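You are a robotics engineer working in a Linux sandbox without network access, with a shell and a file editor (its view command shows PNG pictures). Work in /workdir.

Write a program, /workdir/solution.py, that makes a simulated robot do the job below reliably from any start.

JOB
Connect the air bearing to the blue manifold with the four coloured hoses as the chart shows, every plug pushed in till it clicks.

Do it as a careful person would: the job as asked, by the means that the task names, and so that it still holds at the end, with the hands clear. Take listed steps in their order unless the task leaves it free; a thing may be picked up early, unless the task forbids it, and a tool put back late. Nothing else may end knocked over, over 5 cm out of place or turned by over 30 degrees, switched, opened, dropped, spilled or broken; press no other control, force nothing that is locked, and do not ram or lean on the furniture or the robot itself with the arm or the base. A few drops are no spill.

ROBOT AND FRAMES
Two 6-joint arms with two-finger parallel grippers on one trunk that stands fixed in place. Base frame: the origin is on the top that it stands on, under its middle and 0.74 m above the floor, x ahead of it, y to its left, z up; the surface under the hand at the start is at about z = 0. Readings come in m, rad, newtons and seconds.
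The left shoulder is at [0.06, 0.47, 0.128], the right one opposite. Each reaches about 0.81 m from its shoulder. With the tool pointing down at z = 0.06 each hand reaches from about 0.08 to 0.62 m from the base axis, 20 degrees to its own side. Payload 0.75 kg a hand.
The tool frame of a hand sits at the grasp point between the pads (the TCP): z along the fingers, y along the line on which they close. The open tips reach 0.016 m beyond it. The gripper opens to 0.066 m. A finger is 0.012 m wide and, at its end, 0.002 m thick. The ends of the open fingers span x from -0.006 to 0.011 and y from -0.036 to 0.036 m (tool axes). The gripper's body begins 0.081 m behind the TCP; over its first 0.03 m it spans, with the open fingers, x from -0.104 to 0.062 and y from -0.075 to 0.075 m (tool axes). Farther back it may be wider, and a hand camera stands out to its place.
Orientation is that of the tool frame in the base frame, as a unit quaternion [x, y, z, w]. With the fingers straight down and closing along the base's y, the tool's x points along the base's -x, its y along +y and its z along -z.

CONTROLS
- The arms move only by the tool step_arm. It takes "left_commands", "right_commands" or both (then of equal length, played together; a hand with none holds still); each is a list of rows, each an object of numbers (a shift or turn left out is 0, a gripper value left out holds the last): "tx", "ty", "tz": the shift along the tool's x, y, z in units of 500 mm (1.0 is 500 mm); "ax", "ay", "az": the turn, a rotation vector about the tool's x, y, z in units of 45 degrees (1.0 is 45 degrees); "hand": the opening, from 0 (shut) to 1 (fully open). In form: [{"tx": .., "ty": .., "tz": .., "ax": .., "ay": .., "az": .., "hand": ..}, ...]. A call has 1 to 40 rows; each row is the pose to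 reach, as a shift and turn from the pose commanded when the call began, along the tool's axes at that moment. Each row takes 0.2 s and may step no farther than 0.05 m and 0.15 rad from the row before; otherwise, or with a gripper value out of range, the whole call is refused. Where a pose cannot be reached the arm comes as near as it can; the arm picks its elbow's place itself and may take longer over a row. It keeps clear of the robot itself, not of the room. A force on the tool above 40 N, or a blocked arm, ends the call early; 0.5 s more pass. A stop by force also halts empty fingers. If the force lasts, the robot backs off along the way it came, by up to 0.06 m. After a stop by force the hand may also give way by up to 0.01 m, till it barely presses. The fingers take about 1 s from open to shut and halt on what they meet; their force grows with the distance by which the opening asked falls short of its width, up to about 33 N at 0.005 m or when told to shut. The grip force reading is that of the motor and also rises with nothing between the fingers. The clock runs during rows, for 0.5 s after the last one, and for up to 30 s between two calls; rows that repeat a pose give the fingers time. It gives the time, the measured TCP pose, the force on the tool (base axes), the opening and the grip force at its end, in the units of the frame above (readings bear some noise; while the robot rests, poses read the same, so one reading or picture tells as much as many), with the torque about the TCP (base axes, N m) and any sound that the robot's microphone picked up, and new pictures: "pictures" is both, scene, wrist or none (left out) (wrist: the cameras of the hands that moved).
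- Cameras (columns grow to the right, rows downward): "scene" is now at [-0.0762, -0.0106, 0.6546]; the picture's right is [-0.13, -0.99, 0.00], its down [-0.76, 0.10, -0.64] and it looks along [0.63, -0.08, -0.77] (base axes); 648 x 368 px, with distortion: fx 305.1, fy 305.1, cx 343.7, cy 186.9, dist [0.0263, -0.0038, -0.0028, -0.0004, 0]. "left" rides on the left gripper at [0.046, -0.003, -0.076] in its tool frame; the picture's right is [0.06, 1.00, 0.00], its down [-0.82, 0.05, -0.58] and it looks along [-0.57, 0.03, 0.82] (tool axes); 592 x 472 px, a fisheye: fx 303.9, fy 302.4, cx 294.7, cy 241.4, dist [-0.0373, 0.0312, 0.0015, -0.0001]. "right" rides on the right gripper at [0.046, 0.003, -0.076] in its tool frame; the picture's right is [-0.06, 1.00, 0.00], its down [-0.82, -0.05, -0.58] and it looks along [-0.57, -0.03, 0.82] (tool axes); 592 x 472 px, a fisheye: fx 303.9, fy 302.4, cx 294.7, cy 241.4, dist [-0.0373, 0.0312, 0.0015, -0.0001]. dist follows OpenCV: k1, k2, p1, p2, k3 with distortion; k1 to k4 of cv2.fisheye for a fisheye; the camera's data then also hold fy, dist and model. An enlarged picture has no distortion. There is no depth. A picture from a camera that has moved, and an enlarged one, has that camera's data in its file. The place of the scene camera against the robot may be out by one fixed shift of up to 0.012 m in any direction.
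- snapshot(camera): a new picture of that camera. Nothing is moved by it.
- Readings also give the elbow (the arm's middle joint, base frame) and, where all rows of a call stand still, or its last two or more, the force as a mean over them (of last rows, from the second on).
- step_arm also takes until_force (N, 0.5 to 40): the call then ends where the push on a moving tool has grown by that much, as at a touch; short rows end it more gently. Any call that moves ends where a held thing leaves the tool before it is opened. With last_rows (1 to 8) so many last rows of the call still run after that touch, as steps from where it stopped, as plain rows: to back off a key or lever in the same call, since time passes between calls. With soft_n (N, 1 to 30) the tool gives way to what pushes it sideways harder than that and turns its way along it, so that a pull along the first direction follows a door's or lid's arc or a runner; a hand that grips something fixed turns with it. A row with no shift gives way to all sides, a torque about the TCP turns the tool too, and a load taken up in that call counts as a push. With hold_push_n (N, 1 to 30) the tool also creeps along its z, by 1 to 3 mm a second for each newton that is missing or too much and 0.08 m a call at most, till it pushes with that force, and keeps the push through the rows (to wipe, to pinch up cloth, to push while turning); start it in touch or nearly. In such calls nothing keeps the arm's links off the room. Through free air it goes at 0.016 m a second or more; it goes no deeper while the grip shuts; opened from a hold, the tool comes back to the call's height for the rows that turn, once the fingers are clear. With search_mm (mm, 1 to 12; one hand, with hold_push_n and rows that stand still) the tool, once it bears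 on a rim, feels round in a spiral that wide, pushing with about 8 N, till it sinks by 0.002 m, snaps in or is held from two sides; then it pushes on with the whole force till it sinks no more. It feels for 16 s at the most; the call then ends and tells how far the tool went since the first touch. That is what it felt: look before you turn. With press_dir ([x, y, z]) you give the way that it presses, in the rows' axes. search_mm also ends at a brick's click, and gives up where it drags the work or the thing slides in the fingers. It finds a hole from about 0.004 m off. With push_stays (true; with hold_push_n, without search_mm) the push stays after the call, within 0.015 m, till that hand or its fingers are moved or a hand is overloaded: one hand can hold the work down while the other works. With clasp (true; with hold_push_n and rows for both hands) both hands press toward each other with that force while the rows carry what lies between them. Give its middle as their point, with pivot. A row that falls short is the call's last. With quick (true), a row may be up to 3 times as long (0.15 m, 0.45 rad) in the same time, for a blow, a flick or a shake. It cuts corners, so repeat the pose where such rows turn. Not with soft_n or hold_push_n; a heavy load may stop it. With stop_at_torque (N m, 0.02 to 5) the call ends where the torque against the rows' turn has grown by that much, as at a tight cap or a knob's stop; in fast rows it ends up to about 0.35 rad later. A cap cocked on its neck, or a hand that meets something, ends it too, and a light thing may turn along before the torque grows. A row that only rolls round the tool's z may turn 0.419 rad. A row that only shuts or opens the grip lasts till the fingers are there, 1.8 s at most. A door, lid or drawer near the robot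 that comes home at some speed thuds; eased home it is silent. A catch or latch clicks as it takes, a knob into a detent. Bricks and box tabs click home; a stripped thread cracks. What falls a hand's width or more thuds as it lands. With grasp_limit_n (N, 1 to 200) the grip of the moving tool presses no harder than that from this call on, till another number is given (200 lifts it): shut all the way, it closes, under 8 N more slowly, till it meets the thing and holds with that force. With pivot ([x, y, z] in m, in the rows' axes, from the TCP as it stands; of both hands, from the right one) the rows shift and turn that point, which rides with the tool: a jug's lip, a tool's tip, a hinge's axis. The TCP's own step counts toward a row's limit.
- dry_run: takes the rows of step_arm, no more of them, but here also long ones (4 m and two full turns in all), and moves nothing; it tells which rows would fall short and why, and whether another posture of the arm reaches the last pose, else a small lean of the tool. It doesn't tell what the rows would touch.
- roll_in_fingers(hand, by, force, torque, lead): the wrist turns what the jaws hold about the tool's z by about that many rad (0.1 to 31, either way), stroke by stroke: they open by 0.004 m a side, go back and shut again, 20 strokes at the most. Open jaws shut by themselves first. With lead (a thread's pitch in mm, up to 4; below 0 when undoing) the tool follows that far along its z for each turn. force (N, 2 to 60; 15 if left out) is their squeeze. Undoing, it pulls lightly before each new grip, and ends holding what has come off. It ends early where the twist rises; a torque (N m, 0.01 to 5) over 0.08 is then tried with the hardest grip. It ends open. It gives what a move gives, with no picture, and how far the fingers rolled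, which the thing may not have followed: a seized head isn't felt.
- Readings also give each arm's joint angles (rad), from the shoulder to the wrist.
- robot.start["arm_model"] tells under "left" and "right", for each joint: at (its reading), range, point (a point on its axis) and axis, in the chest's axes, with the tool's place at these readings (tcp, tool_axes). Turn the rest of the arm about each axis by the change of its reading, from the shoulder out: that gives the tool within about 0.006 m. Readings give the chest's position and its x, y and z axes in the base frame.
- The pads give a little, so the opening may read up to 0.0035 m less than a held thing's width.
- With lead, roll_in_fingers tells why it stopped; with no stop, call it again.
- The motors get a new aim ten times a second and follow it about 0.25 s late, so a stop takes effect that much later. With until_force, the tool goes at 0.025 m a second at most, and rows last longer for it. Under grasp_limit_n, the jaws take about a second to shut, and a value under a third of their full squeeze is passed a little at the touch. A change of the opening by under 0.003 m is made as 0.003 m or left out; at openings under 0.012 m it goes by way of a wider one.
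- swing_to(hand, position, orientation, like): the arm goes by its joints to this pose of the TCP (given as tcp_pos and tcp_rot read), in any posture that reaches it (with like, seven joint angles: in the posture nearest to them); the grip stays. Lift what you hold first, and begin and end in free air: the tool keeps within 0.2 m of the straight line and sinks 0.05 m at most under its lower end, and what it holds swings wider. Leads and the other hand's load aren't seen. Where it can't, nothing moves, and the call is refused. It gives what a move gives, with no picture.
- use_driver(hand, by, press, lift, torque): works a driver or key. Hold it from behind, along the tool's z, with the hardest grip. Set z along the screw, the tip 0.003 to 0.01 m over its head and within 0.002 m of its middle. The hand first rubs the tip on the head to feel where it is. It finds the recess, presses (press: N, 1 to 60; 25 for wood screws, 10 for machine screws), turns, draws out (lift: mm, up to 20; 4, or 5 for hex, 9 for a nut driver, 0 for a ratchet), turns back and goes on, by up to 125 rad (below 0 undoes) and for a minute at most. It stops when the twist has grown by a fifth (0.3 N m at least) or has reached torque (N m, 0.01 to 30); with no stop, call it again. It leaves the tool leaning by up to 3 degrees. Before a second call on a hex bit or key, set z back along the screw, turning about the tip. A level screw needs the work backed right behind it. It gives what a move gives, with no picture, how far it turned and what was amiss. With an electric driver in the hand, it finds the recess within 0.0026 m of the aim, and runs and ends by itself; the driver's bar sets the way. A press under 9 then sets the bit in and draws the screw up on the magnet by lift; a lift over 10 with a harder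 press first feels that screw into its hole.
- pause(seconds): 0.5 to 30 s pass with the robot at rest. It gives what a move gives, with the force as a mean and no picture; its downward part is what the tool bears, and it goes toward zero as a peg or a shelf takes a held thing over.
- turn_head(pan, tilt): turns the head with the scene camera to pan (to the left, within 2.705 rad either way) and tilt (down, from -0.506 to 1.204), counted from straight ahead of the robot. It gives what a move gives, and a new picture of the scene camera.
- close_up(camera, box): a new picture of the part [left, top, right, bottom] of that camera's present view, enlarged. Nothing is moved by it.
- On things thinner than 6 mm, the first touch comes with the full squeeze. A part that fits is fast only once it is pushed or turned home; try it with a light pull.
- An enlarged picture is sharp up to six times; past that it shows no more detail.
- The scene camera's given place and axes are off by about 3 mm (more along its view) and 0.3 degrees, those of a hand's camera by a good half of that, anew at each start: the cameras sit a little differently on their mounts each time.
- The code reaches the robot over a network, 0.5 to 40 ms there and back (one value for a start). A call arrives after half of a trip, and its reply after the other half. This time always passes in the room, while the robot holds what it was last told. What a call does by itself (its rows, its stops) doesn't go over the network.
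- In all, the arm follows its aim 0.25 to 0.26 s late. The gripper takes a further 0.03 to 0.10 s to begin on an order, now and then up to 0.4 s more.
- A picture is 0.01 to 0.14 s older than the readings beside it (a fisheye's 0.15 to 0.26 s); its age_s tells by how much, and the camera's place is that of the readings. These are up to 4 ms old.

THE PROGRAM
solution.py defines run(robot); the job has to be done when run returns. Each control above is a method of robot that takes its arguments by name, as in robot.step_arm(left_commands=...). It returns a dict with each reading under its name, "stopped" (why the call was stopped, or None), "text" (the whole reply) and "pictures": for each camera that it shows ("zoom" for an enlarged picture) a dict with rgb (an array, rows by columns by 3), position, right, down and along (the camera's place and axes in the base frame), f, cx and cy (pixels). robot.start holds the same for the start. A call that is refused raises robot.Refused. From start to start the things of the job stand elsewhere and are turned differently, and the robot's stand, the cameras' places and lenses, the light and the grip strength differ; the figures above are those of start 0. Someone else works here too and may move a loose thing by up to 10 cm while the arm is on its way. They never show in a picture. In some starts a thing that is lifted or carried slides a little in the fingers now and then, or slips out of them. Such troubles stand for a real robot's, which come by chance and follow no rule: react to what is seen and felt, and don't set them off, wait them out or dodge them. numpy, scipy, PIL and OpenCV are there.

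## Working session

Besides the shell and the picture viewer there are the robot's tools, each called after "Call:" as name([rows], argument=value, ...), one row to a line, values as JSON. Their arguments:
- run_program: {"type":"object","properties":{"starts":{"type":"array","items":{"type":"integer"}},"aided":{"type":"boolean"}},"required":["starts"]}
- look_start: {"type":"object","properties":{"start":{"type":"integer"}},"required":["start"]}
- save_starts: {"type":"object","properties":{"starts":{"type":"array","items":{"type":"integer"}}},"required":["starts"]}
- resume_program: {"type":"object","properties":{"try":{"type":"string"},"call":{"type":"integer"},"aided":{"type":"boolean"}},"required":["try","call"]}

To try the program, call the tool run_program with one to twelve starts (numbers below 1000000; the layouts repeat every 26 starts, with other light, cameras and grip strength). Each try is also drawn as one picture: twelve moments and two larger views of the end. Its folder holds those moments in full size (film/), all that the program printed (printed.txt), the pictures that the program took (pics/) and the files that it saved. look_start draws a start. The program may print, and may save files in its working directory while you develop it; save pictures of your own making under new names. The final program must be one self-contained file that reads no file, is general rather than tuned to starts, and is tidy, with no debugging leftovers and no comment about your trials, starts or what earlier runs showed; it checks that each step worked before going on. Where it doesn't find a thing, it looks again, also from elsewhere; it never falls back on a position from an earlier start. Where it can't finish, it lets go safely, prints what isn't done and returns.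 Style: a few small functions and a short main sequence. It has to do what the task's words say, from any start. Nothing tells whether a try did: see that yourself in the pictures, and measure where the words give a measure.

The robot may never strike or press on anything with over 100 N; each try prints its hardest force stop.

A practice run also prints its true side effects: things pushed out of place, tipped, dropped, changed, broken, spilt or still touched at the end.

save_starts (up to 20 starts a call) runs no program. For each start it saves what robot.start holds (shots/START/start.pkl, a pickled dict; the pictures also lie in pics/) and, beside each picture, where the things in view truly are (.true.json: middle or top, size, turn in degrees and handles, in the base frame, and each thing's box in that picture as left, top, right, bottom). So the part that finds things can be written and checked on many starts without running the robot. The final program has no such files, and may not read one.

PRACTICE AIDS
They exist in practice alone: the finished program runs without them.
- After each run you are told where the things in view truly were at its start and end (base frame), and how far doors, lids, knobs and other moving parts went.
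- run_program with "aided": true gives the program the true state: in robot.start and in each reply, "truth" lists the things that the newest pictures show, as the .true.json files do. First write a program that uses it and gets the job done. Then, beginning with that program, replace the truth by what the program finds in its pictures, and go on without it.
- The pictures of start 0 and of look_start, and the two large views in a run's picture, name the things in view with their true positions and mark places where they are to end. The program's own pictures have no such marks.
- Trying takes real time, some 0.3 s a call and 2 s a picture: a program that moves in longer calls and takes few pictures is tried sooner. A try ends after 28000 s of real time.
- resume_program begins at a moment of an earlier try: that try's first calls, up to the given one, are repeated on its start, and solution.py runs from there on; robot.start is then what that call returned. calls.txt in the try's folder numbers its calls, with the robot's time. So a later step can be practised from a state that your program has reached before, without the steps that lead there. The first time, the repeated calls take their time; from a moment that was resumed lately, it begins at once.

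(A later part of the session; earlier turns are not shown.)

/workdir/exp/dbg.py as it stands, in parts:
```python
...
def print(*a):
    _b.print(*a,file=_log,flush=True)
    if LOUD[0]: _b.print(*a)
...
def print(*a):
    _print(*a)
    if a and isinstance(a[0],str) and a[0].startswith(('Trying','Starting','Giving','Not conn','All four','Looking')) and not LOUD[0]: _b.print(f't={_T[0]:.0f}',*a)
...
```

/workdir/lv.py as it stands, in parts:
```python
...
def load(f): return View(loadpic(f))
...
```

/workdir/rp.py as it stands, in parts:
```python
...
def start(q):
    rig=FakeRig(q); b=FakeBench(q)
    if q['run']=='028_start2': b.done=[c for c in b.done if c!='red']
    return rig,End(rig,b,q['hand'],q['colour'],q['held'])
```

Call:
run_program(starts=[5,9,10,11,12,17,23,24,34,44])

```text
start 5: the program ran to its end; ended at 452 s after 534 calls; force stops 0; side effects: none; picture: runs/032_start5/film.png
truly, at the start (base frame, m): blue test hose middle [0.416, 0.281, 0.004]; blue hose plug middle [0.361, 0.2, 0.008], turned 153.0 degrees; blue hose plug middle [0.423, 0.184, 0.008], turned 164.0 degrees; yellow test hose middle [0.21, -0.396, 0.004]; yellow hose plug middle [0.162, -0.312, 0.008], turned -172.0 degrees; yellow hose plug middle [0.224, -0.3, 0.008], turned 11.0 degrees; red test hose middle [0.145, 0.292, 0.004]; red hose plug middle [0.09, 0.213, 0.008], turned -15.0 degrees; red hose plug middle [0.152, 0.196, 0.008], turned 163.0 degrees; green test hose middle [0.272, -0.318, 0.004]; green hose plug middle [0.287, -0.22, 0.008], turned 144.0 degrees; green hose plug middle [0.34, -0.255, 0.008], turned 140.0 degrees; hose chart middle [0.522, -0.088, 0.133], turned -93.0 degrees
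truly, at the end (base frame, m): blue test hose middle [0.318, 0.021, 0.134]; blue hose plug middle [0.333, 0.085, 0.046], turned 167.0 degrees; blue hose plug middle [0.291, -0.035, 0.046], turned 160.0 degrees; yellow test hose middle [0.255, 0.026, 0.131]; yellow hose plug middle [0.207, -0.035, 0.046], turned 13.0 degrees; yellow hose plug middle [0.291, 0.085, 0.046], turned 21.0 degrees; red test hose middle [0.286, 0.022, 0.131]; red hose plug middle [0.333, -0.035, 0.046], turned 20.0 degrees; red hose plug middle [0.249, 0.085, 0.046], turned 15.0 degrees; green test hose middle [0.217, 0.018, 0.132]; green hose plug middle [0.207, 0.085, 0.046], turned 156.0 degrees; green hose plug middle [0.249, -0.035, 0.046], turned 162.0 degrees
t=452 All four hoses are connected.

start 9: the program ran to its end; ended at 592 s after 748 calls; force stops 0; side effects: none; picture: runs/032_start9/film.png
truly, at the start (base frame, m): blue test hose middle [0.399, 0.328, 0.004]; blue hose plug middle [0.365, 0.238, 0.008], turned 166.0 degrees; blue hose plug middle [0.429, 0.236, 0.008], turned 177.0 degrees; yellow test hose middle [0.189, -0.297, 0.004]; yellow hose plug middle [0.154, -0.208, 0.008], turned 179.0 degrees; yellow hose plug middle [0.218, -0.205, 0.008], turned 17.0 degrees; red test hose middle [0.165, 0.306, 0.004]; red hose plug middle [0.158, 0.21, 0.008], turned 16.0 degrees; red hose plug middle [0.22, 0.226, 0.008], turned -166.0 degrees; green test hose middle [0.263, -0.335, 0.004]; green hose plug middle [0.284, -0.24, 0.008], turned 144.0 degrees; green hose plug middle [0.338, -0.274, 0.008], turned 142.0 degrees; hose chart middle [0.587, -0.017, 0.133], turned -87.0 degrees
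truly, at the end (base frame, m): blue test hose middle [0.357, 0.025, 0.134]; blue hose plug middle [0.341, -0.035, 0.046], turned 2.0 degrees; blue hose plug middle [0.383, 0.085, 0.046], turned 7.0 degrees; yellow test hose middle [0.305, 0.027, 0.131]; yellow hose plug middle [0.257, -0.035, 0.046], turned 14.0 degrees; yellow hose plug middle [0.341, 0.085, 0.046], turned 12.0 degrees; red test hose middle [0.335, 0.023, 0.131]; red hose plug middle [0.383, -0.035, 0.046], turned 4.0 degrees; red hose plug middle [0.299, 0.085, 0.046], turned -8.0 degrees; green test hose middle [0.284, 0.025, 0.134]; green hose plug middle [0.299, -0.035, 0.046], turned 22.0 degrees; green hose plug middle [0.257, 0.085, 0.046], turned 21.0 degrees
t=384 Trying again: the blue plug does not enter its socket.
t=592 All four hoses are connected.

start 10: the program ran to its end; ended at 441 s after 517 calls; force stops 0; side effects: none; picture: runs/032_start10/film.png
truly, at the start (base frame, m): blue test hose middle [0.3, 0.301, 0.004]; blue hose plug middle [0.23, 0.233, 0.008], turned 141.0 degrees; blue hose plug middle [0.287, 0.205, 0.008], turned 152.0 degrees; yellow test hose middle [0.221, -0.337, 0.004]; yellow hose plug middle [0.158, -0.263, 0.008], turned -162.0 degrees; yellow hose plug middle [0.217, -0.24, 0.008], turned 26.0 degrees; red test hose middle [0.114, 0.277, 0.004]; red hose plug middle [0.044, 0.21, 0.008], turned -26.0 degrees; red hose plug middle [0.101, 0.181, 0.008], turned 152.0 degrees; green test hose middle [0.347, -0.285, 0.004]; green hose plug middle [0.292, -0.205, 0.008], turned -169.0 degrees; green hose plug middle [0.354, -0.188, 0.008], turned -172.0 degrees; hose chart middle [0.506, 0.005, 0.133], turned -86.0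 degrees
truly, at the end (base frame, m): blue test hose middle [0.268, 0.073, 0.134]; blue hose plug middle [0.283, 0.135, 0.046], turned 168.0 degrees; blue hose plug middle [0.241, 0.015, 0.046], turned 158.0 degrees; yellow test hose middle [0.193, 0.079, 0.131]; yellow hose plug middle [0.241, 0.135, 0.046], turned 144.0 degrees; yellow hose plug middle [0.157, 0.015, 0.046], turned 178.0 degrees; red test hose middle [0.249, 0.076, 0.131]; red hose plug middle [0.199, 0.135, 0.046], turned 170.0 degrees; red hose plug middle [0.283, 0.015, 0.046], turned 164.0 degrees; green test hose middle [0.185, 0.077, 0.134]; green hose plug middle [0.199, 0.015, 0.046], turned 18.0 degrees; green hose plug middle [0.157, 0.135, 0.046], turned 19.0 degrees
t=441 All four hoses are connected.

start 11: the program ran to its end; ended at 455 s after 547 calls; force stops 0; side effects: none; picture: runs/032_start11/film.png
truly, at the start (base frame, m): blue test hose middle [0.44, 0.139, 0.004]; blue hose plug middle [0.394, 0.054, 0.008], turned 158.0 degrees; blue hose plug middle [0.457, 0.044, 0.008], turned 169.0 degrees; yellow test hose middle [0.242, -0.508, 0.004]; yellow hose plug middle [0.257, -0.413, 0.008], turned 149.0 degrees; yellow hose plug middle [0.313, -0.443, 0.008], turned -24.0 degrees; red test hose middle [0.256, 0.121, 0.004]; red hose plug middle [0.254, 0.024, 0.008], turned 19.0 degrees; red hose plug middle [0.315, 0.044, 0.008], turned -163.0 degrees; green test hose middle [0.437, -0.512, 0.004]; green hose plug middle [0.425, -0.416, 0.008], turned 164.0 degrees; green hose plug middle [0.487, -0.429, 0.008], turned 161.0 degrees; hose chart middle [0.664, -0.234, 0.133], turned -89.0 degrees
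truly, at the end (base frame, m): blue test hose middle [0.419, -0.129, 0.134]; blue hose plug middle [0.433, -0.066, 0.046], turned 171.0 degrees; blue hose plug middle [0.391, -0.185, 0.046], turned 155.0 degrees; yellow test hose middle [0.356, -0.124, 0.131]; yellow hose plug middle [0.307, -0.185, 0.046], turned 15.0 degrees; yellow hose plug middle [0.391, -0.065, 0.046], turned 17.0 degrees; red test hose middle [0.396, -0.126, 0.131]; red hose plug middle [0.349, -0.065, 0.046], turned 172.0 degrees; red hose plug middle [0.433, -0.185, 0.046], turned 154.0 degrees; green test hose middle [0.32, -0.126, 0.133]; green hose plug middle [0.307, -0.065, 0.046], turned 157.0 degrees; green hose plug middle [0.349, -0.185, 0.046], turned 167.0 degrees
t=455 All four hoses are connected.

start 12: the program ran to its end; ended at 529 s after 671 calls; force stops 1, the hardest at 44 N; side effects: none; picture: runs/032_start12/film.png
truly, at the start (base frame, m): blue test hose middle [0.331, 0.223, 0.004]; blue hose plug middle [0.323, 0.127, 0.008], turned -178.0 degrees; blue hose plug middle [0.385, 0.143, 0.008], turned -166.0 degrees; yellow test hose middle [0.15, -0.289, 0.004]; yellow hose plug middle [0.075, -0.228, 0.008], turned -152.0 degrees; yellow hose plug middle [0.129, -0.194, 0.008], turned 36.0 degrees; red test hose middle [0.234, 0.224, 0.004]; red hose plug middle [0.16, 0.163, 0.008], turned -31.0 degrees; red hose plug middle [0.214, 0.13, 0.008], turned 147.0 degrees; green test hose middle [0.302, -0.401, 0.004]; green hose plug middle [0.315, -0.305, 0.008], turned 149.0 degrees; green hose plug middle [0.372, -0.334, 0.008], turned 146.0 degrees; hose chart middle [0.544, -0.062, 0.133], turned -95.0 degrees
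truly, at the end (base frame, m): blue test hose middle [0.329, -0.034, 0.097]; blue hose plug middle [0.333, 0.035, 0.047], turned 165.0 degrees; blue hose plug middle [0.338, -0.021, 0.01], turned 154.0 degrees; yellow test hose middle [0.243, -0.022, 0.131]; yellow hose plug middle [0.291, 0.035, 0.046], turned 177.0 degrees; yellow hose plug middle [0.207, -0.085, 0.046], turned 179.0 degrees; red test hose middle [0.298, -0.024, 0.131]; red hose plug middle [0.249, 0.035, 0.046], turned 153.0 degrees; red hose plug middle [0.333, -0.085, 0.046], turned 164.0 degrees; green test hose middle [0.236, -0.023, 0.133]; green hose plug middle [0.249, -0.085, 0.046], turned 20.0 degrees; green hose plug middle [0.207, 0.035, 0.046], turned 21.0 degrees
t=408 Trying again: a move was stopped (stopped in row 5 (right hand): the force on the tool passed its limit at 44 N (the readings are from after the stop); the commanded pose is now the measured one).
t=417 Starting over: a move was stopped (stopped in row 8 (right hand): the held thing left the tool; the commanded pose is now the measured one).
t=529 Not connected: blue

start 17: the program ran to its end; ended at 1344 s after 805 calls; force stops 0; side effects: none; picture: runs/032_start17/film.png
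truly, at the start (base frame, m): blue test hose middle [0.387, 0.194, 0.004]; blue hose plug middle [0.319, 0.124, 0.008], turned 143.0 degrees; blue hose plug middle [0.377, 0.097, 0.008], turned 154.0 degrees; yellow test hose middle [0.051, -0.265, 0.004]; yellow hose plug middle [0.081, -0.174, 0.008], turned 139.0 degrees; yellow hose plug middle [0.132, -0.213, 0.008], turned -33.0 degrees; red test hose middle [0.103, 0.164, 0.004]; red hose plug middle [0.135, 0.073, 0.008], turned 39.0 degrees; red hose plug middle [0.185, 0.113, 0.008], turned -143.0 degrees; green test hose middle [0.31, -0.426, 0.004]; green hose plug middle [0.321, -0.329, 0.008], turned 151.0 degrees; green hose plug middle [0.378, -0.357, 0.008], turned 147.0 degrees; hose chart middle [0.562, -0.024, 0.133], turned -92.0 degrees
truly, at the end (base frame, m): blue test hose middle [0.387, 0.194, 0.004]; blue hose plug middle [0.319, 0.124, 0.008], turned 143.0 degrees; blue hose plug middle [0.377, 0.097, 0.008], turned 154.0 degrees; yellow test hose middle [0.287, -0.205, 0.053]; yellow hose plug middle [0.296, -0.291, 0.023], turned 154.0 degrees; yellow hose plug middle [0.204, -0.233, 0.024], turned 73.0 degrees; red test hose middle [0.103, 0.164, 0.004]; red hose plug middle [0.135, 0.073, 0.008], turned 39.0 degrees; red hose plug middle [0.185, 0.113, 0.008], turned -143.0 degrees; green test hose middle [0.389, -0.256, 0.006]; green hose plug middle [0.345, -0.349, 0.008], turned 136.0 degrees; green hose plug middle [0.31, -0.292, 0.009], turned 25.0 degrees; hose chart middle [0.562, -0.024, 0.133], turned -92.0 degrees
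n: the green plug is not where it was expected.
t=723 Trying again: the green plug is not where it was expected.
t=742 Trying again: the green plug is not where it was expected.
t=760 Trying again: the green plug is not where it was expected.
t=779 Trying again: the green plug is not where it was expected.
t=797 Trying again: the green plug is not where it was expected.
t=816 Trying again: the green plug is not where it was expected.
t=834 Trying again: the green plug is not where it was expected.
t=853 Trying again: the green plug is not where it was expected.
t=872 Trying again: the green plug is not where it was expected.
t=887 Starting over: the green plugs do not come to sit well in the fingers.
t=900 Starting over: the red plug is not where it was expected.
t=903 Starting over: the red plug is not where it was expected.
t=924 Trying again: the yellow plug is not where it was expected.
t=943 Trying again: the yellow plug is not where it was expected.
t=962 Trying again: the yellow plug is not where it was expected.
t=980 Trying again: the yellow plug is not where it was expected.
t=999 Trying again: the yellow plug is not where it was expected.
t=1017 Trying again: the yellow plug is not where it was expected.
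t=1036 Trying again: the yellow plug is not where it was expected.
t=1054 Trying again: the yellow plug is not where it was expected.
t=1073 Trying again: the yellow plug is not where it was expected.
t=1091 Trying again: the yellow plug is not where it was expected.
t=1106 Starting over: the yellow plugs do not come to sit well in the fingers.
t=1137 Trying again: the yellow plug is not where it was expected.
t=1156 Trying again: the yellow plug is not where it was expected.
t=1174 Trying again: the yellow plug is not where it was expected.
t=1193 Trying again: the yellow plug is not where it was expected.
t=1212 Trying again: the yellow plug is not where it was expected.
t=1230 Trying again: the yellow plug is not where it was expected.
t=1249 Trying again: the yellow plug is not where it was expected.
t=1267 Trying again: the yellow plug is not where it was expected.
t=1286 Trying again: the yellow plug is not where it was expected.
t=1304 Trying again: the yellow plug is not where it was expected.
t=1319 Starting over: the yellow plugs do not come to sit well in the fingers.
t=1332 Starting over: the blue plug is not where it was expected.
t=1344 Starting over: the fingers missed the blue plug.
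t=1344 Not connected: red, yellow, blue, green

start 23: the program ran to its end; ended at 462 s after 542 calls; force stops 0; side effects: none; picture: runs/032_start23/film.png
truly, at the start (base frame, m): blue test hose middle [0.351, 0.272, 0.004]; blue hose plug middle [0.312, 0.184, 0.008], turned 163.0 degrees; blue hose plug middle [0.376, 0.178, 0.008], turned 174.0 degrees; yellow test hose middle [0.239, -0.364, 0.004]; yellow hose plug middle [0.16, -0.308, 0.008], turned -148.0 degrees; yellow hose plug middle [0.212, -0.27, 0.008], turned 40.0 degrees; red test hose middle [0.033, 0.217, 0.004]; red hose plug middle [0.062, 0.125, 0.008], turned 37.0 degrees; red hose plug middle [0.113, 0.163, 0.008], turned -145.0 degrees; green test hose middle [0.35, -0.41, 0.004]; green hose plug middle [0.298, -0.329, 0.008], turned -170.0 degrees; green hose plug middle [0.36, -0.314, 0.008], turned -174.0 degrees; hose chart middle [0.533, -0.049, 0.133], turned -93.0 degrees
truly, at the end (base frame, m): blue test hose middle [0.318, -0.028, 0.134]; blue hose plug middle [0.333, 0.035, 0.046], turned 173.0 degrees; blue hose plug middle [0.291, -0.085, 0.046], turned 170.0 degrees; yellow test hose middle [0.256, -0.024, 0.131]; yellow hose plug middle [0.207, -0.085, 0.046], turned 23.0 degrees; yellow hose plug middle [0.291, 0.035, 0.046], turned 15.0 degrees; red test hose middle [0.285, -0.028, 0.131]; red hose plug middle [0.333, -0.085, 0.046], turned 23.0 degrees; red hose plug middle [0.249, 0.035, 0.046], turned 10.0 degrees; green test hose middle [0.234, -0.025, 0.134]; green hose plug middle [0.249, -0.085, 0.046], turned 25.0 degrees; green hose plug middle [0.207, 0.035, 0.046], turned 14.0 degrees
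t=462 All four hoses are connected.

start 24: the program ran to its end; ended at 460 s after 551 calls; force stops 0; side effects: none; picture: runs/032_start24/film.png
truly, at the start (base frame, m): blue test hose middle [0.375, 0.138, 0.004]; blue hose plug middle [0.383, 0.042, 0.008], turned -169.0 degrees; blue hose plug middle [0.441, 0.067, 0.008], turned -158.0 degrees; yellow test hose middle [0.247, -0.472, 0.004]; yellow hose plug middle [0.196, -0.39, 0.008], turned -170.0 degrees; yellow hose plug middle [0.258, -0.376, 0.008], turned 17.0 degrees; red test hose middle [0.185, 0.134, 0.004]; red hose plug middle [0.18, 0.037, 0.008], turned 17.0 degrees; red hose plug middle [0.241, 0.055, 0.008], turned -165.0 degrees; green test hose middle [0.359, -0.457, 0.004]; green hose plug middle [0.345, -0.361, 0.008], turned 160.0 degrees; green hose plug middle [0.408, -0.374, 0.008], turned 162.0 degrees; hose chart middle [0.555, -0.203, 0.133], turned -87.0 degrees
truly, at the end (base frame, m): blue test hose middle [0.319, -0.128, 0.133]; blue hose plug middle [0.333, -0.065, 0.046], turned 161.0 degrees; blue hose plug middle [0.291, -0.185, 0.046], turned 162.0 degrees; yellow test hose middle [0.242, -0.122, 0.131]; yellow hose plug middle [0.291, -0.065, 0.046], turned 160.0 degrees; yellow hose plug middle [0.207, -0.185, 0.046], turned 157.0 degrees; red test hose middle [0.286, -0.127, 0.131]; red hose plug middle [0.333, -0.185, 0.046], turned 22.0 degrees; red hose plug middle [0.249, -0.065, 0.046], turned 19.0 degrees; green test hose middle [0.233, -0.124, 0.134]; green hose plug middle [0.249, -0.185, 0.046], turned 14.0 degrees; green hose plug middle [0.207, -0.065, 0.046], turned 22.0 degrees; hose chart middle [0.555, -0.203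, 0.133], turned -87.0 degrees
t=123 Starting over: the fingers missed the yellow plug.
t=460 All four hoses are connected.

start 34: the program ran to its end; ended at 467 s after 579 calls; force stops 2, the hardest at 49 N; side effects: none; picture: runs/032_start34/film.png
truly, at the start (base frame, m): blue test hose middle [0.369, 0.256, 0.004]; blue hose plug middle [0.3, 0.188, 0.008], turned 142.0 degrees; blue hose plug middle [0.358, 0.16, 0.008], turned 153.0 degrees; yellow test hose middle [0.115, -0.3, 0.004]; yellow hose plug middle [0.081, -0.21, 0.008], turned 178.0 degrees; yellow hose plug middle [0.144, -0.208, 0.008], turned 6.0 degrees; red test hose middle [0.22, 0.053, 0.027]; red hose plug middle [0.128, 0.029, 0.008], turned -37.0 degrees; red hose plug middle [0.18, -0.013, 0.008], turned -28.0 degrees; green test hose middle [0.349, -0.361, 0.004]; green hose plug middle [0.32, -0.268, 0.008], turned 174.0 degrees; green hose plug middle [0.384, -0.27, 0.008], turned 171.0 degrees; hose chart middle [0.529, -0.03, 0.133], turned -92.0 degrees
truly, at the end (base frame, m): blue test hose middle [0.32, -0.028, 0.133]; blue hose plug middle [0.333, 0.035, 0.046], turned 168.0 degrees; blue hose plug middle [0.291, -0.085, 0.046], turned 165.0 degrees; yellow test hose middle [0.257, -0.026, 0.13]; yellow hose plug middle [0.207, -0.085, 0.046], turned 13.0 degrees; yellow hose plug middle [0.291, 0.035, 0.046], turned 26.0 degrees; red test hose middle [0.258, -0.048, 0.088]; red hose plug middle [0.249, 0.035, 0.046], turned -171.0 degrees; red hose plug middle [0.333, -0.085, 0.046], turned 131.0 degrees; green test hose middle [0.229, -0.051, 0.116]; green hose plug middle [0.207, 0.035, 0.047], turned 153.0 degrees; green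 hose plug middle [0.227, -0.154, 0.044], turned -176.0 degrees
t=455 Trying again: a move was stopped (stopped in row 7 (right hand): the force on the tool passed its limit at 43 N (the readings are from after the stop); the commanded pose is now the measured one).
t=456 Trying again: a move was stopped (stopped in row 3 (right hand): the force on the tool passed its limit at 49 N (the readings are from after the stop); the commanded pose is now the measured one).
t=464 Starting over: a move was stopped (stopped in row 7 (right hand): the held thing left the tool; the commanded pose is now the measured one).
t=467 Not connected: green

start 44: the program ran to its end; ended at 481 s after 575 calls; force stops 1, the hardest at 47 N; side effects: none; picture: runs/032_start44/film.png
truly, at the start (base frame, m): blue test hose middle [0.298, 0.245, 0.004]; blue hose plug middle [0.329, 0.15, 0.008], turned -145.0 degrees; blue hose plug middle [0.388, 0.203, 0.008], turned -136.0 degrees; yellow test hose middle [0.232, -0.392, 0.004]; yellow hose plug middle [0.187, -0.306, 0.008], turned -175.0 degrees; yellow hose plug middle [0.251, -0.297, 0.008], turned 12.0 degrees; red test hose middle [0.215, 0.306, 0.009]; red hose plug middle [0.193, 0.226, 0.01], turned -169.0 degrees; red hose plug middle [0.219, 0.217, 0.008], turned 177.0 degrees; green test hose middle [0.475, -0.33, 0.004]; green hose plug middle [0.437, -0.24, 0.008], turned 180.0 degrees; green hose plug middle [0.501, -0.236, 0.008], turned 176.0 degrees; hose chart middle [0.586, 0.092, 0.133], turned -98.0 degrees
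truly, at the end (base frame, m): blue test hose middle [0.353, 0.025, 0.133]; blue hose plug middle [0.341, -0.035, 0.046], turned 25.0 degrees; blue hose plug middle [0.383, 0.085, 0.046], turned 13.0 degrees; yellow test hose middle [0.308, 0.025, 0.131]; yellow hose plug middle [0.257, -0.035, 0.046], turned 12.0 degrees; yellow hose plug middle [0.341, 0.085, 0.046], turned 17.0 degrees; red test hose middle [0.339, 0.023, 0.131]; red hose plug middle [0.383, -0.035, 0.046], turned -22.0 degrees; red hose plug middle [0.299, 0.085, 0.046], turned -6.0 degrees; green test hose middle [0.282, 0.025, 0.134]; green hose plug middle [0.299, -0.035, 0.046], turned 16.0 degrees; green hose plug middle [0.257, 0.085, 0.046], turned 18.0 degrees
t=14 Starting over: a move was stopped (stopped in row 4 (left hand): the force on the tool passed its limit at 47 N (the readings are from after the stop); the commanded pose is now the measured one).
t=481 All four hoses are connected.
```

```bash
cd /workdir; python3 plog.py 032_start12 blue | cut -c1-900; python3 plog.py 032_start34 green | cut -c1-900; python3 plog.py 032_start9 blue | cut -c1-2500; python3 plog.py 032_start17 | cut -c1-200 | head -30
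```

```text
===== blue t=248.8
 held: l[L89 a-2 r-1 z10 NO] l[L91 a-2 r-0 z9 NO] r[L53 a10 r7 z7] r[L53 a10 r7 z7] l[L47 a8 r-5 z6] r[L52 a10 r6 z7] LOCl[-2,-3,-3] LOCr[-9,3,-1]
 l t=309.4 E(1,0,0): (0,0,15|0,-0|6,4) (1,-2,10|0,-1|6,4) (1,-0,5|-0,0|6,5) (1,-1,4|0,0|6,3) (0,-1,2|0,0|6,6) (-0,-1,-0|0,1|6,5) (-0,-1,-3|1,-2|7,5) F4 (-0,-2,-5|-1,-2|7,6) F7 (-0,-1,-6|0,-0|7,4) F6 (0,-1,-8|1,-0|6,4)
 r t=320.2 E(-1,-1,5): (3,-3,15|4,-2|6,8) (1,1,8|1,1|6,7) (-2,-1,3|-0,-1|6,6) (-2,-2,-0|-1,-2|5,5) (1,1,2|-1,-1|6,6) (1,1,1|-0,-1|6,5) (1,1,1|-0,-1|6,5) (1,-1,0|-0,-3|6,6) (1,-0,0|-0,-2|6,5) (1,1,0|-0,-1|6,6) (1,-0,-0|-0,-3|6,6) (-0,-2,-3|-0,-7|6,5) F6 (-0,-3,-4|1,-0|6,4) F10 (-0,-3,-5|0,0|7,6) F10 (-0,-2,-7|0,1|6,4) F11 (-0,-2,-8|0,0|6,3)
 l t=336.4 E(-2,2,-2): (0,1,-9|2,3|7,3) F6 (0,1,-9|2,-1|7,4) F10 (-0,1,-10|0,0|6,4) F12 (-0,1,-10|0,1|7,4) F17 (0,-0,-11|1,-2|6,4) F18 (-0,-4,-12|-2,-5|6,4) SNAP F19 LOCl[-2,-3,-2] (0,0,-16|1,2|7,2) F1 (0,0,-16|1,2|8,4)
 r t=346.7 E(-0,-1,5): (-0,-3,-9|0,-1|6,5) F16 (-0,-2,-9|0,-1|6,5) F17 (-0,-2,-10|0,-1|6,4) F27 (0,-2,-10|1,-2|6,3) F30 (-0,-2,-8|0,-1|6,3) F34 (-0,-1,-6|0,0|7,3) F29 (0,-2,-6|1,-0|6,4) F31 (-0,-2,-6|0,-0|6,4) F35 (-0,-2,-5|-0,-1|6,3) F36 (-0,-2,-4|-0,-0|6,3) F39 (0,-2,-4|-0,0|6,3) F38 (-0,-2,-4|0,0|6,3) F36 (0,-2,-4|0,1|5,3) F33 (-0,-2,-5|-0,-0|6,4) F33 (0,-2,-5|-0,-1|6,4) F36 (-0,-2,-4|-0,-0|5,4) F37 F-1 (-0,-3,-6|-1,2|5,3) (-2,-4,5|-0,1|6,6) (0,1,10|0,3|5,6) (0,2,7|-0,1|6,7) (-0,0,2|-0,2|6,6) (-0,2,1|0,4|6,6) (1,2,1|0,4|6,6) (2,1,1|0,4|6,6) (0,-1,-0|0,4|5,5) (0,-1,-0|0,5|6,5) (1,0,0|0,5|5,4) (-1,1,-1|1,6|5,5) (-0,-2,-4|1,1|6,5) F7 (-0,-3,-5|0,-1|6,5) F7 (-0,-3,-5|0,-0|6,4) F8 (-0,-3,-9|0,-2|6,5) (-0,-4,-9|0,-3|6,3) F10 (-0,-2,-9|1,-0|6,3) F16 (-0,-2,-9|0,-0|6,3) F23 (0,-2,-10|1,-2|6,4) F34 (0,-1,-7|1,0|6,3) F34 (0,-1,-7|1,1|6,3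) F30 (-0,-2,-7|0,-0|6,3) F30 (-0,-2,-7|-0,-1|5,4) F34 (-0
 held: r[L89 a2 r4 z11 NO]
t=404.1 p248  regrip right
 r t=404.1 E(-0,-1,5): (-2,-14,-5|-5,-27|4,4) F0 (-1,-16,-4|-4,-30|4,4)
t=406.4 p250  >> step_arm ['stopped in row 5 (right hand): the force on the tool passed its limit at 44 N (the readings are from after the stop); the commanded pose is now the measure
t=406.4 p250 Trying again: a move was stopped (stopped in row 5 (right hand): the force on the tool passed its limit at 44 N (the readings are from after the stop); the commanded pose
t=414.4 p250  >> step_arm ['heard: thud', 'stopped in row 8 (right hand): the held thing left the tool; the commanded pose is now the measured one']
t=414.4 p250 Starting over: a move was stopped (stopped in row 8 (right hand): the held thing left the tool; the commanded pose is now the measured one).

===== green t=332.6
 held: r[L89 a2 r1 z8 NO] l[L49 a11 r1 z7] r[L89 a2 r0 z8 NO] l[L49 a10 r1 z6] l[L48 a10 r1 z6] r[L46 a9 r-4 z6] LOCl[-12,1,-1] LOCr[-9,-8,-8]
 l t=391.4 E(2,-1,-4): (0,1,13|-0,-1|5,4) (0,-0,7|-0,0|5,5) (-0,-3,7|0,1|6,6) (3,-2,4|1,1|5,6) (1,0,2|0,1|6,6) (-0,0,-1|0,1|6,6) (-0,-1,-3|0,-2|6,5) F5 (-0,-2,-3|-0,-2|6,5) F6 (-0,-2,-6|-0,-2|6,5) F4 (-0,-1,-8|0,1|6,4)
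 r t=402.4 E(-4,-0,3): (-1,-4,14|-0,2|7,4) (-2,0,6|-0,1|6,4) (-0,0,3|-0,-3|6,6) (0,0,1|0,-4|7,6) (2,2,-1|0,-3|7,7) (2,2,-1|0,-3|6,6) (0,0,-3|-0,-2|7,6) F-2 (-0,0,-3|0,-1|7,6) F2 (0,0,-3|1,-0|6,6) F4 (0,1,-3|0,1|6,6) F6 (-0,0,-3|-0,0|7,5) F9 (-0,0,-5|-0,0|7,6) F7 (0,0,-8|0,0|6,4)
 l t=415.2 E(0,-1,-4): (0,-0,-9|0,2|6,5) F8 (0,-1,-10|0,0|6,4) F13 (-0,-1,-11|-0,-1|6,3) F17 (-0,-1,-12|-0,-1|6,4) F19 (-0,-1,-12|-0,0|6,3) SNAP F16 LOCl[-12,-1,2] (0,-2,-16|0,-1|6,2) F-0 (0,1,-16|0,4|6,3)
 r t=423.9 E(-1,0,4): (0,0,-9|0,-0|7,5) F12 (0,0,-10|0,0|6,4) F15 (0,0,-11|0,1|7,3) F18 (0,0,-12|-0,0|7,3) F24 LOCr[-10,-4,-5] (0,-0,-12|-1,-3|7,2) F26 (0,-0,-12|-1,-2|7,2) F24 (0,-0,-13|-0,-2|7,2) F28 (0,-1,-13|0,-1|6,2) F27 LOCr[-11,-2,-4] (0,-1,-13|0,-1|6,2) F28 LOCr[-12,-2,-4] (-0,-0,-13|0,1|7,2) F27 LOCr[-11,-2,-4] (-0,-1,-13|-0,-0|7,2) F26 (0,-1,-13|-0,-2|6,3) F30 LOCr[-11,-2,-4] (-0,0,-13|0,2|7,2) F30 LOCr[-12,-2,-4] (0,1,-13|0,3|7,1) F32 LOCr[-11,-3,-4] (-0,-1,-13|-0,-1|6,2) F33 (0,-1,-13|-1,-3|7,2) F-16 (0,-2,-12|-0,-5|6,2)
 held: r[L83 a1 r1 z6 NO]
t=450.3 p267  regrip right
 r t=450.3 E(0,0,4): (-1,-18,-3|-4,-35|4,3) F-0 (0,-19,-2|-1,-36|4,3)
t=452.6 p269  >> step_arm ['stopped in row 7 (right hand): the force on the tool passed its limit at 43 N (the readings are from after the stop); the commanded pose is now the measure
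t=452.6 p269 Trying again: a move was stopped (stopped in row 7 (right hand): the force on the tool passed its limit at 43 N (the readings are from after the stop); the commanded pose
t=452.6 p269  >> step_arm ['stopped in row 3 (right hand): the force on the tool passed its limit at 49 N (the readings are from after the stop); the commanded pose is now the measure
t=452.6 p269 Trying again: a move was stopped (stopped in row 3 (right hand): the force on the tool passed its limit at 49 N (the readings are from after the stop); the commanded pose
t=462.1 p269  >> step_arm ['heard: thud, thud', 'stopped in row 7 (right hand): the held thing left the tool; the commanded pose is now the measured one']
t=462.1 p269 Starting over: a move was stopped (stopped in row 7 (right hand): the held thing left the tool; the commanded pose is now the measured one).
t=467.2 p269 Not connected: green

===== blue t=267.6
 held: l[L87 a-2 r-1 z11 NO] l[L88 a-1 r-0 z9 NO] r[L52 a7 r6 z5] r[L63 a6 r5 z3 NO] l[L48 a9 r1 z7] r[L51 a7 r5 z4] LOCl[-9,-8,-2] LOCr[-6,-8,-6]
 l t=331.2 E(1,-2,-6): (-1,-1,15|-1,-0|6,6) (5,-2,14|1,-1|5,6) (-0,0,5|-0,-0|6,5) (-1,1,3|-0,0|7,6) (-1,-0,-2|-0,-1|7,6) (0,-1,-3|-0,-3|7,5) F6 (0,-2,-5|0,-2|8,5) F5 (0,-2,-7|0,-1|7,6) F4 (0,-1,-9|0,-0|6,5)
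 r t=341.0 E(-2,-3,3): (1,-2,15|0,-1|7,8) (3,3,13|1,0|7,6) (1,-0,7|0,1|7,7) (-1,-2,2|-1,-1|7,6) (-1,-2,-1|-1,-1|6,6) (-1,-1,0|-1,-2|6,6) (-0,-1,-2|-1,-3|6,6) (0,-1,-2|-1,-5|6,7) (-0,-2,-2|-0,-12|6,5) F5 (-0,-2,-3|2,-7|7,3) F10 (1,-1,2|2,0|7,4) (1,-0,2|2,1|6,4) (2,-0,3|2,2|7,5) (-2,-3,-0|-0,0|7,5) (-2,-3,-0|-1,1|6,6) (1,-2,1|-0,0|7,6) (2,-1,1|-0,1|6,5) (1,0,0|-1,0|7,6) (1,1,1|-0,1|7,5) (2,1,1|-0,1|7,5) (1,1,1|-0,1|7,4) (0,0,-0|-0,0|6,4) (-0,-0,-2|0,1|6,5) (-0,-2,-3|0,-1|6,4) F14 (0,1,-0|0,4|6,4) (1,0,1|-0,2|6,4) F5 (-0,-1,-3|0,-0|7,3) F1 (-0,-2,-3|-0,-1|7,4) F-1 (-0,-2,-3|0,-2|7,4) F1 (-0,2,2|0,2|6,5) (-4,-4,4|-2,-0|7,6) (1,-1,10|-1,-1|7,5) (6,2,12|1,1|7,6) (-0,1,8|0,0|6,6) (-1,0,4|-0,2|7,5) (-1,-0,-1|-0,0|7,4) (-0,-1,-4|-1,-1|7,5) F12 (0,-2,-2|-0,-2|6,3) F17 (1,-0,2|-0,0|7,4) (1,-0,3|0,0|6,4)
t=384.4 p221 Trying again: the blue plug does not enter its socket. F0
 l t=385.6 E(1,-1,-6): (0,-2,-10|-1,0|6,5) F1 (0,-1,-10|-1,2|5,5) F0 (0,-1,-10|-1,1|7,6) F-5 (0,-1,-10|-0,1|7,5) F-10 (0,-1,-9|-0,1|7,5) F-9 (0,-2,-9|-0,-0|7,4) F-12 (0,-2,-6|-0,-0|7,5) F-7 (1,-6,4|0,0|6,7)
 held: l[L49 a8 r-0 z6] r[L63 a6 r2 z5 NO] l[L51 a8 r-0 z6] l[L49 a9 r-0 z6] r[L46 a9 r-7 z6] LOCl[-9,-8,-1] LOCr[-5,-9,-7]
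 l t=421.7 E(1,-2,-6): (-2,-0,15|-1,0|6,5) (3,-4,13|1,-0|5,7) (0,-1,7|0,0|6,4) (1,1,2|-0,0|6,6) (1,1,0|-0,0|7,5) (0,-1,-3|-0,-2|7,6) F4 (-0,-1,-4|0,-2|6,5) F5 (0,-1,-5|0,-1|7,6) F4 (0,-1,-7|0,-1|7,6) F6 (0,-2,-9|0,-1|6,4)
 r t=432.6 E(-2,-3,3): (-1,-0,15|-1,-0|7,6) (4,0,12|1,0|6,7) (2,-1,5|-0,-0|6,6) (0,0,4|-0,-0|7,5) (-0,0,0|-0,-0|6,7) (-0,2,-2|-0,2|6,5) (-0,1,-3|-0,2|7,6) F3 (-0,1,-4|-0,2|7,6) F4 (0,1,-4|0,1|6,5) F6 (-0,1,-5|0,1|6,5) F6 (0,2,-6|-0,1|6,6) F7 (0,1,-9|0,0|6,5)
 l t=444.7 E(2,-1,-6): (0,-2,-10|0,-2|6,4) F9 (0,-1,-10|0,-0|6,4) F16 (0,-1,-9|1,-0|6,4) F18 (0,-0,-10|1,0|6,4) F23 (0,-0,-9|0,0|6,4) F25 (0,-1,-10|-1,0|6,4) F27 (0,-1,-10|-1,1|6,4) F26 (0,-0,-10|-0,2|6,5) F26 (0,-0,-11|1,2|6,4) SNAP F24 LOCl[-9,-11,0] (0,0,-16|1,1|6,2) F-3 (0,1,-16|0,2|6,2)
 r t=458.7 E(-2,-3,3): (0,1,-10|-0,0|8,4) F12 (0,1,-10|-0,0|7,4) F16 (0,1,-11|-0,1|7,5) F20 (0,1,-11|-0,0|7,3) F21 (0,1,-11|-0,-0|7,4) F23 (0,1,-11|-1,-1|7,4) F24 (-0,1,-11|-1,-1|7,5) F24 (0,3,-14|-1,2|5,4) F24 (0,2,-15|-0,-1|5,4) SNAP F27 LOCr[-9,-7,-5] (-0,-0,-20|-0,-1|5,2) F-4 LOCr[-8,-7,-5] (0,-2,-18|0,0|4,2)

t= p0  >> step_arm ['stopped in row 12 (left hand): the arm was blocked; the commanded pose is now the measured one']
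t= p0 Starting over: a move was stopped (stopped in row 12 (left hand): the arm was blocked; the commanded pose is now the measured one).
t= p0  >> step_arm ['left hand out of reach, approached as far as the arm can: row 1 (row 1: joint 3, 5 at its end (1 is at the shoulder); short by 0.044 m and 0.035 rad)']
===== red t=4.5
t=4.5 p4  >> step_arm ['left hand out of reach, approached as far as the arm can: row 1 (row 1: joint 3, 5 at its end (1 is at the shoulder); short by 0.014 m and 0.122 rad)']
t=9.0 p4  >> step_arm ['left hand out of reach, approached as far as the arm can: row 1 (row 1: joint 3, 5 at its end (1 is at the shoulder); short by 0.019 m and 0.122 rad)']
t=9.7 p5 Starting over: the red plug is not where it was expected.
t=9.7 p5  >> step_arm ['left hand out of reach, approached as far as the arm can: row 1 (row 1: joint 3, 5 at its end (1 is at the shoulder); short by 0.042 m and 0.035 rad)']
===== red t=10.5
t=10.5 p7  >> step_arm ['left hand out of reach, approached as far as the arm can: row 1 (row 1: joint 3, 5 at its end (1 is at the shoulder); short by 0.011 m and 0.122 rad)']
t=13.0 p7  >> step_arm ['left hand out of reach, approached as far as the arm can: row 1 (row 1: joint 3, 5 at its end (1 is at the shoulder); short by 0.017 m and 0.122 rad)']
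t=13.8 p8 Starting over: the red plug is not where it was expected.
t=13.8 p8  >> step_arm ['left hand out of reach, approached as far as the arm can: row 1 (row 1: joint 3, 5 at its end (1 is at the shoulder); short by 0.044 m and 0.052 rad)']
===== yellow t=14.6
 held: r[L92 a0 r-0 z10 NO]
t=40.9 p14  >> step_arm ['left hand out of reach, approached as far as the arm can: row 1 (row 1: joint 3, 5 at its end (1 is at the shoulder); short by 0.02 m and 0.122 rad)']
t=42.0 p15 Trying again: the yellow plug is not where it was expected.
t=42.0 p15  >> step_arm ['left hand out of reach, approached as far as the arm can: row 1 (row 1: joint 3, 5 at its end (1 is at the shoulder); short by 0.026 m and 0.0 rad)']
t=45.4 p15  >> step_arm ['left hand out of reach, approached as far as the arm can: row 1 (row 1: joint 3, 5 at its end (1 is at the shoulder); short by 0.022 m and 0.122 rad)']
t=59.5 p15  shake_out right
 held: r[L91 a-0 r0 z10 NO]
t=59.5 p16  >> step_arm ['left hand out of reach, approached as far as the arm can: row 1 (row 1: joint 3, 5 at its end (1 is at the shoulder); short by 0.021 m and 0.122 rad)']
t=60.5 p17 Trying again: the yellow plug is not where it was expected.
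t=60.5 p17  >> step_arm ['left hand out of reach, approached as far as the arm can: row 1 (row 1: joint 3, 5 at its end (1 is at the shoulder); short by 0.026 m and 0.0 rad)']
t=63.9 p17  >> step_arm ['left hand out of reach, approached as far as the arm can: row 1 (row 1: joint 3, 5 at its end (1 is at the shoulder); short by 0.022 m and 0.122 rad)']
t=78.0 p17  shake_out right
 held: r[L90 a-0 r0 z10 NO]
t=78.0 p18  >> step_arm ['left hand out of reach, approached as far as the arm can: row 1 (row 1: joint 3, 5 at its end (1 is at the shoulder); short by 0.02 m and 0.122 rad)']
t=79.0 p19 Trying again: the yellow plug is not where it was expected.
```

```bash
cd /workdir && head -30 runs/032_start17/log.txt | cut -c1-250; head -8 runs/032_start17/calls.txt | cut -c1-200; python3 - <<'EOF'
import pickle,numpy as np
for k in range(26):
    s=pickle.load(open(f'shots/{k}/start.pkl','rb'))
    print(k,s['left_tcp_pos'],s['left_tcp_rot'],s['left_joint angles'],'|',s['right_tcp_pos'],s['right_joint angles'])
EOF
```

```text
   >> step_arm ['stopped in row 12 (left hand): the arm was blocked; the commanded pose is now the measured one']
Starting over: a move was stopped (stopped in row 12 (left hand): the arm was blocked; the commanded pose is now the measured one).
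   >> step_arm ['left hand out of reach, approached as far as the arm can: row 1 (row 1: joint 3, 5 at its end (1 is at the shoulder); short by 0.044 m and 0.035 rad)']
t=4.5 l [0.447 0.202 0.362] err [ 167.2 -247.7   42.4] 17.5° F [-7.2, 4.0, -12.9] op 0.066 q [0.08 2.21 0.13]
t=4.5 r [ 0.281 -0.449  0.317] err [ 1.3  0.7 -3. ] 0.6° F [-0.1, 1.8, 0.5] op 0.066 q [ 0.    1.88 -0.61]
pic 0 None
pic 1 scene
pic 2 scene
    survey {'red': (2, 0), 'yellow': (1, 3), 'blue': (0, 1), 'green': (3, 2)} [0.528 0.01  0.   ] [[0.333993576481937, 0.03629532970764225, 0.0365], [0.3333012740146719, -0.0834729971292214, 0.0365]]
pic 3 scene
pic 4 scene
    choose_plug ('red', [0.136, 0.078], -54)
===== red
   >> step_arm ['left hand out of reach, approached as far as the arm can: row 1 (row 1: joint 3, 5 at its end (1 is at the shoulder); short by 0.014 m and 0.122 rad)']
t=9.0 l [0.447 0.203 0.363] err [155.4  62.4  93.2] 101.5° F [-4.7, 2.9, -11.2] op 0.066 q [0.08 2.21 0.13]
   >> step_arm ['left hand out of reach, approached as far as the arm can: row 1 (row 1: joint 3, 5 at its end (1 is at the shoulder); short by 0.019 m and 0.122 rad)']
t=9.7 l [0.447 0.203 0.363] err [311.  124.6 225.3] 155.1° F [-4.5, 4.2, -10.6] op 0.066 q [0.08 2.21 0.13]
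pic 5 left
Starting over: the red plug is not where it was expected.
   >> step_arm ['left hand out of reach, approached as far as the arm can: row 1 (row 1: joint 3, 5 at its end (1 is at the shoulder); short by 0.042 m and 0.035 rad)']
t=10.5 l [0.447 0.203 0.363] err [ 166.9 -247.3   43.4] 17.6° F [-3.9, 2.4, -10.8] op 0.066 q [0.08 2.21 0.13]
t=10.5 r [ 0.281 -0.449  0.317] err [ 1.2  0.7 -3. ] 0.6° F [0.5, 0.6, -3.1] op 0.066 q [ 0.    1.88 -0.61]
pic 6 scene
pic 7 scene
    choose_plug ('red', [0.188, 0.118], -54)
===== red
   >> step_arm ['left hand out of reach, approached as far as the arm can: row 1 (row 1: joint 3, 5 at its end (1 is at the shoulder); short by 0.011 m and 0.122 rad)']
t=13.0 l [0.447 0.203 0.364] err [129.3  42.3  93.7] 101.4° F [-3.9, 2.9, -9.8] op 0.066 q [0.08 2.21 0.13]
   >> step_arm ['left hand out of reach, approached as far as the arm can: row 1 (row 1: joint 3, 5 at its end (1 is at the shoulder); short by 0.017 m and 0.122 rad)']
t=13.8 l [0.447 0.203 0.363] err [258.6  84.6 225.5] 155.1° F [-3.6, 2.9, -9.0] op 0.066 q [0.08 2.21 0.13]
1 3.8 s step_arm
2 4.5 s step_arm
3 5.9 s turn_head
4 6.0 s close_up
5 6.4 s close_up
6 6.5 s close_up
7 7.4 s close_up
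8 9.0 s step_arm
0 [0.3479, 0.0557, 0.2295] [0.004, 1.0, 0.007, -0.005] [0.963, 0.616, 0.0, 0.648, 0.0, 1.895, 0.956] | [0.3114, -0.1649, 0.2306] [0.88, 0.133, 0.0, 1.395, 0.003, 1.63, 0.874]
1 [0.2796, 0.069, 0.2751] [0.003, 1.0, 0.007, -0.003] [1.07, 0.419, 0.0, 0.822, 0.0, 1.916, 1.063] | [0.3463, -0.233, 0.2314] [0.691, 0.052, 0.0, 1.497, -0.002, 1.609, 0.693]
2 [0.3951, 0.4694, 0.2031] [0.0, 1.0, 0.002, -0.008] [0.003, -0.066, 0.0, 1.731, -0.003, 1.492, 0.003] | [0.3191, -0.3122, 0.3179] [0.545, -0.136, 0.0, 1.422, 0.003, 1.869, 0.543]
3 [0.2818, 0.062, 0.268] [0.003, 1.0, 0.007, -0.004] [1.073, 0.443, 0.0, 0.806, 0.0, 1.908, 1.068] | [0.3091, -0.1702, 0.2313] [0.876, 0.112, 0.0, 1.419, 0.003, 1.623, 0.871]
4 [0.3156, 0.1579, 0.2307] [0.003, 1.0, 0.006, -0.004] [0.885, 0.161, 0.0, 1.358, 0.0, 1.639, 0.88] | [0.3351, -0.1083, 0.2304] [0.92, 0.358, 0.0, 1.073, 0.003, 1.728, 0.915]
5 [0.3433, 0.0776, 0.2297] [0.003, 1.0, 0.007, -0.006] [0.946, 0.494, 0.0, 0.855, 0.002, 1.81, 0.939] | [0.2918, -0.1994, 0.3117] [0.862, 0.042, 0.0, 1.239, 0.0, 1.876, 0.859]
6 [0.3372, 0.1016, 0.2303] [0.003, 1.0, 0.006, -0.005] [0.925, 0.386, 0.0, 1.031, 0.002, 1.742, 0.918] | [0.3421, -0.2394, 0.2574] [0.686, 0.031, 0.0, 1.436, 0.0, 1.689, 0.682]
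7 [0.3971, 0.4697, 0.3046] [0.003, 1.0, 0.001, -0.007] [0.002, -0.033, 0.0, 1.353, -0.002, 1.836, -0.005] | [0.2991, -0.2926, 0.3097] [0.639, -0.164, 0.0, 1.478, -0.002, 1.838, 0.635]
8 [0.3966, 0.4703, 0.2781] [0.001, 1.0, -0.001, -0.007] [-0.002, -0.054, 0.0, 1.468, 0.002, 1.744, -0.003] | [0.3284, -0.2589, 0.2828] [0.667, -0.035, 0.0, 1.429, -0.002, 1.761, 0.665]
9 [0.2773, 0.079, 0.2692] [0.003, 1.0, 0.008, -0.004] [1.063, 0.361, 0.0, 0.934, 0.0, 1.862, 1.058] | [0.3146, -0.16, 0.2638] [0.883, 0.164, 0.0, 1.241, 0.002, 1.749, 0.876]
10 [0.3335, 0.1155, 0.2617] [0.003, 1.0, 0.007, -0.005] [0.915, 0.354, 0.0, 0.972, 0.0, 1.833, 0.908] | [0.3367, -0.104, 0.2304] [0.923, 0.375, 0.0, 1.047, 0.0, 1.735, 0.918]
11 [0.3966, 0.4711, 0.2775] [0.0, 1.0, 0.0, -0.007] [-0.003, -0.054, 0.0, 1.47, 0.0, 1.74, -0.003] | [0.3775, -0.3919, 0.2834] [0.243, -0.084, 0.0, 1.484, -0.002, 1.758, 0.241]
12 [0.3969, 0.4701, 0.2872] [0.002, 1.0, 0.001, -0.006] [0.002, -0.049, 0.0, 1.429, -0.002, 1.773, -0.003] | [0.3317, -0.3119, 0.2927] [0.529, -0.12, 0.0, 1.492, -0.002, 1.784, 0.527]
13 [0.2877, 0.0119, 0.2297] [0.003, 1.0, 0.008, -0.003] [1.11, 0.674, 0.0, 0.545, 0.0, 1.943, 1.101] | [0.2988, -0.2931, 0.3503] [0.639, -0.119, 0.0, 1.29, -0.003, 1.983, 0.635]
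14 [0.315, 0.158, 0.2314] [0.002, 1.0, 0.005, -0.006] [0.883, 0.159, 0.0, 1.356, 0.003, 1.642, 0.88] | [0.3153, -0.1579, 0.2315] [0.885, 0.161, 0.0, 1.356, 0.002, 1.641, 0.878]
15 [0.3428, 0.0833, 0.2618] [0.002, 1.0, 0.006, -0.004] [0.941, 0.517, 0.0, 0.707, -0.002, 1.932, 0.935] | [0.3415, -0.2398, 0.2319] [0.686, 0.023, 0.0, 1.531, -0.002, 1.602, 0.682]
16 [0.2848, 0.0448, 0.2647] [0.003, 1.0, 0.007, -0.003] [1.084, 0.538, 0.0, 0.66, 0.0, 1.96, 1.079] | [0.3013, -0.1837, 0.2562] [0.871, 0.066, 0.0, 1.396, 0.0, 1.695, 0.866]
17 [0.2887, -0.0007, 0.226] [0.002, 1.0, 0.01, -0.004] [1.119, 0.866, 0.0, 0.187, 0.0, 2.11, 1.114] | [0.3298, -0.3743, 0.275] [0.342, -0.222, 0.0, 1.655, 0.0, 1.723, 0.34]
18 [0.2845, 0.0505, 0.2696] [0.003, 1.0, 0.007, -0.004] [1.08, 0.515, 0.0, 0.681, 0.0, 1.962, 1.073] | [0.2906, -0.2009, 0.2944] [0.862, 0.017, 0.0, 1.326, 0.003, 1.812, 0.859]
19 [0.3969, 0.4707, 0.2775] [0.0, 1.0, -0.001, -0.006] [-0.003, -0.056, 0.0, 1.471, 0.002, 1.74, -0.002] | [0.34, -0.4355, 0.2828] [0.124, -0.232, 0.0, 1.641, -0.002, 1.747, 0.124]
20 [0.3969, 0.4699, 0.2826] [0.002, 1.0, 0.001, -0.007] [0.002, -0.051, 0.0, 1.449, -0.002, 1.759, -0.003] | [0.2912, -0.3725, 0.2892] [0.401, -0.33, 0.0, 1.707, -0.002, 1.778, 0.398]
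21 [0.2878, 0.0173, 0.2293] [0.004, 1.0, 0.009, -0.004] [1.105, 0.637, 0.0, 0.611, 0.0, 1.913, 1.096] | [0.3982, -0.3366, 0.2639] [0.377, 0.03, 0.0, 1.415, -0.003, 1.709, 0.375]
22 [0.286, 0.0334, 0.2698] [0.003, 1.0, 0.008, -0.004] [1.093, 0.653, 0.0, 0.435, 0.0, 2.073, 1.086] | [0.3732, -0.3214, 0.2805] [0.443, -0.021, 0.0, 1.421, -0.002, 1.754, 0.442]
23 [0.2879, 0.0109, 0.2293] [0.004, 1.0, 0.009, -0.004] [1.11, 0.684, 0.0, 0.527, 0.002, 1.951, 1.103] | [0.3119, -0.2784, 0.2578] [0.651, -0.129, 0.0, 1.62, 0.0, 1.665, 0.648]
24 [0.3955, 0.4698, 0.2035] [-0.001, 1.0, 0.001, -0.006] [0.002, -0.066, 0.0, 1.731, -0.002, 1.491, 0.003] | [0.284, -0.3073, 0.3179] [0.628, -0.225, 0.0, 1.511, 0.0, 1.868, 0.627]
25 [0.3459, 0.0661, 0.2298] [0.003, 1.0, 0.007, -0.005] [0.955, 0.553, 0.0, 0.756, 0.002, 1.85, 0.948] | [0.324, -0.2637, 0.2655] [0.663, -0.066, 0.0, 1.522, 0.0, 1.698, 0.66]
```

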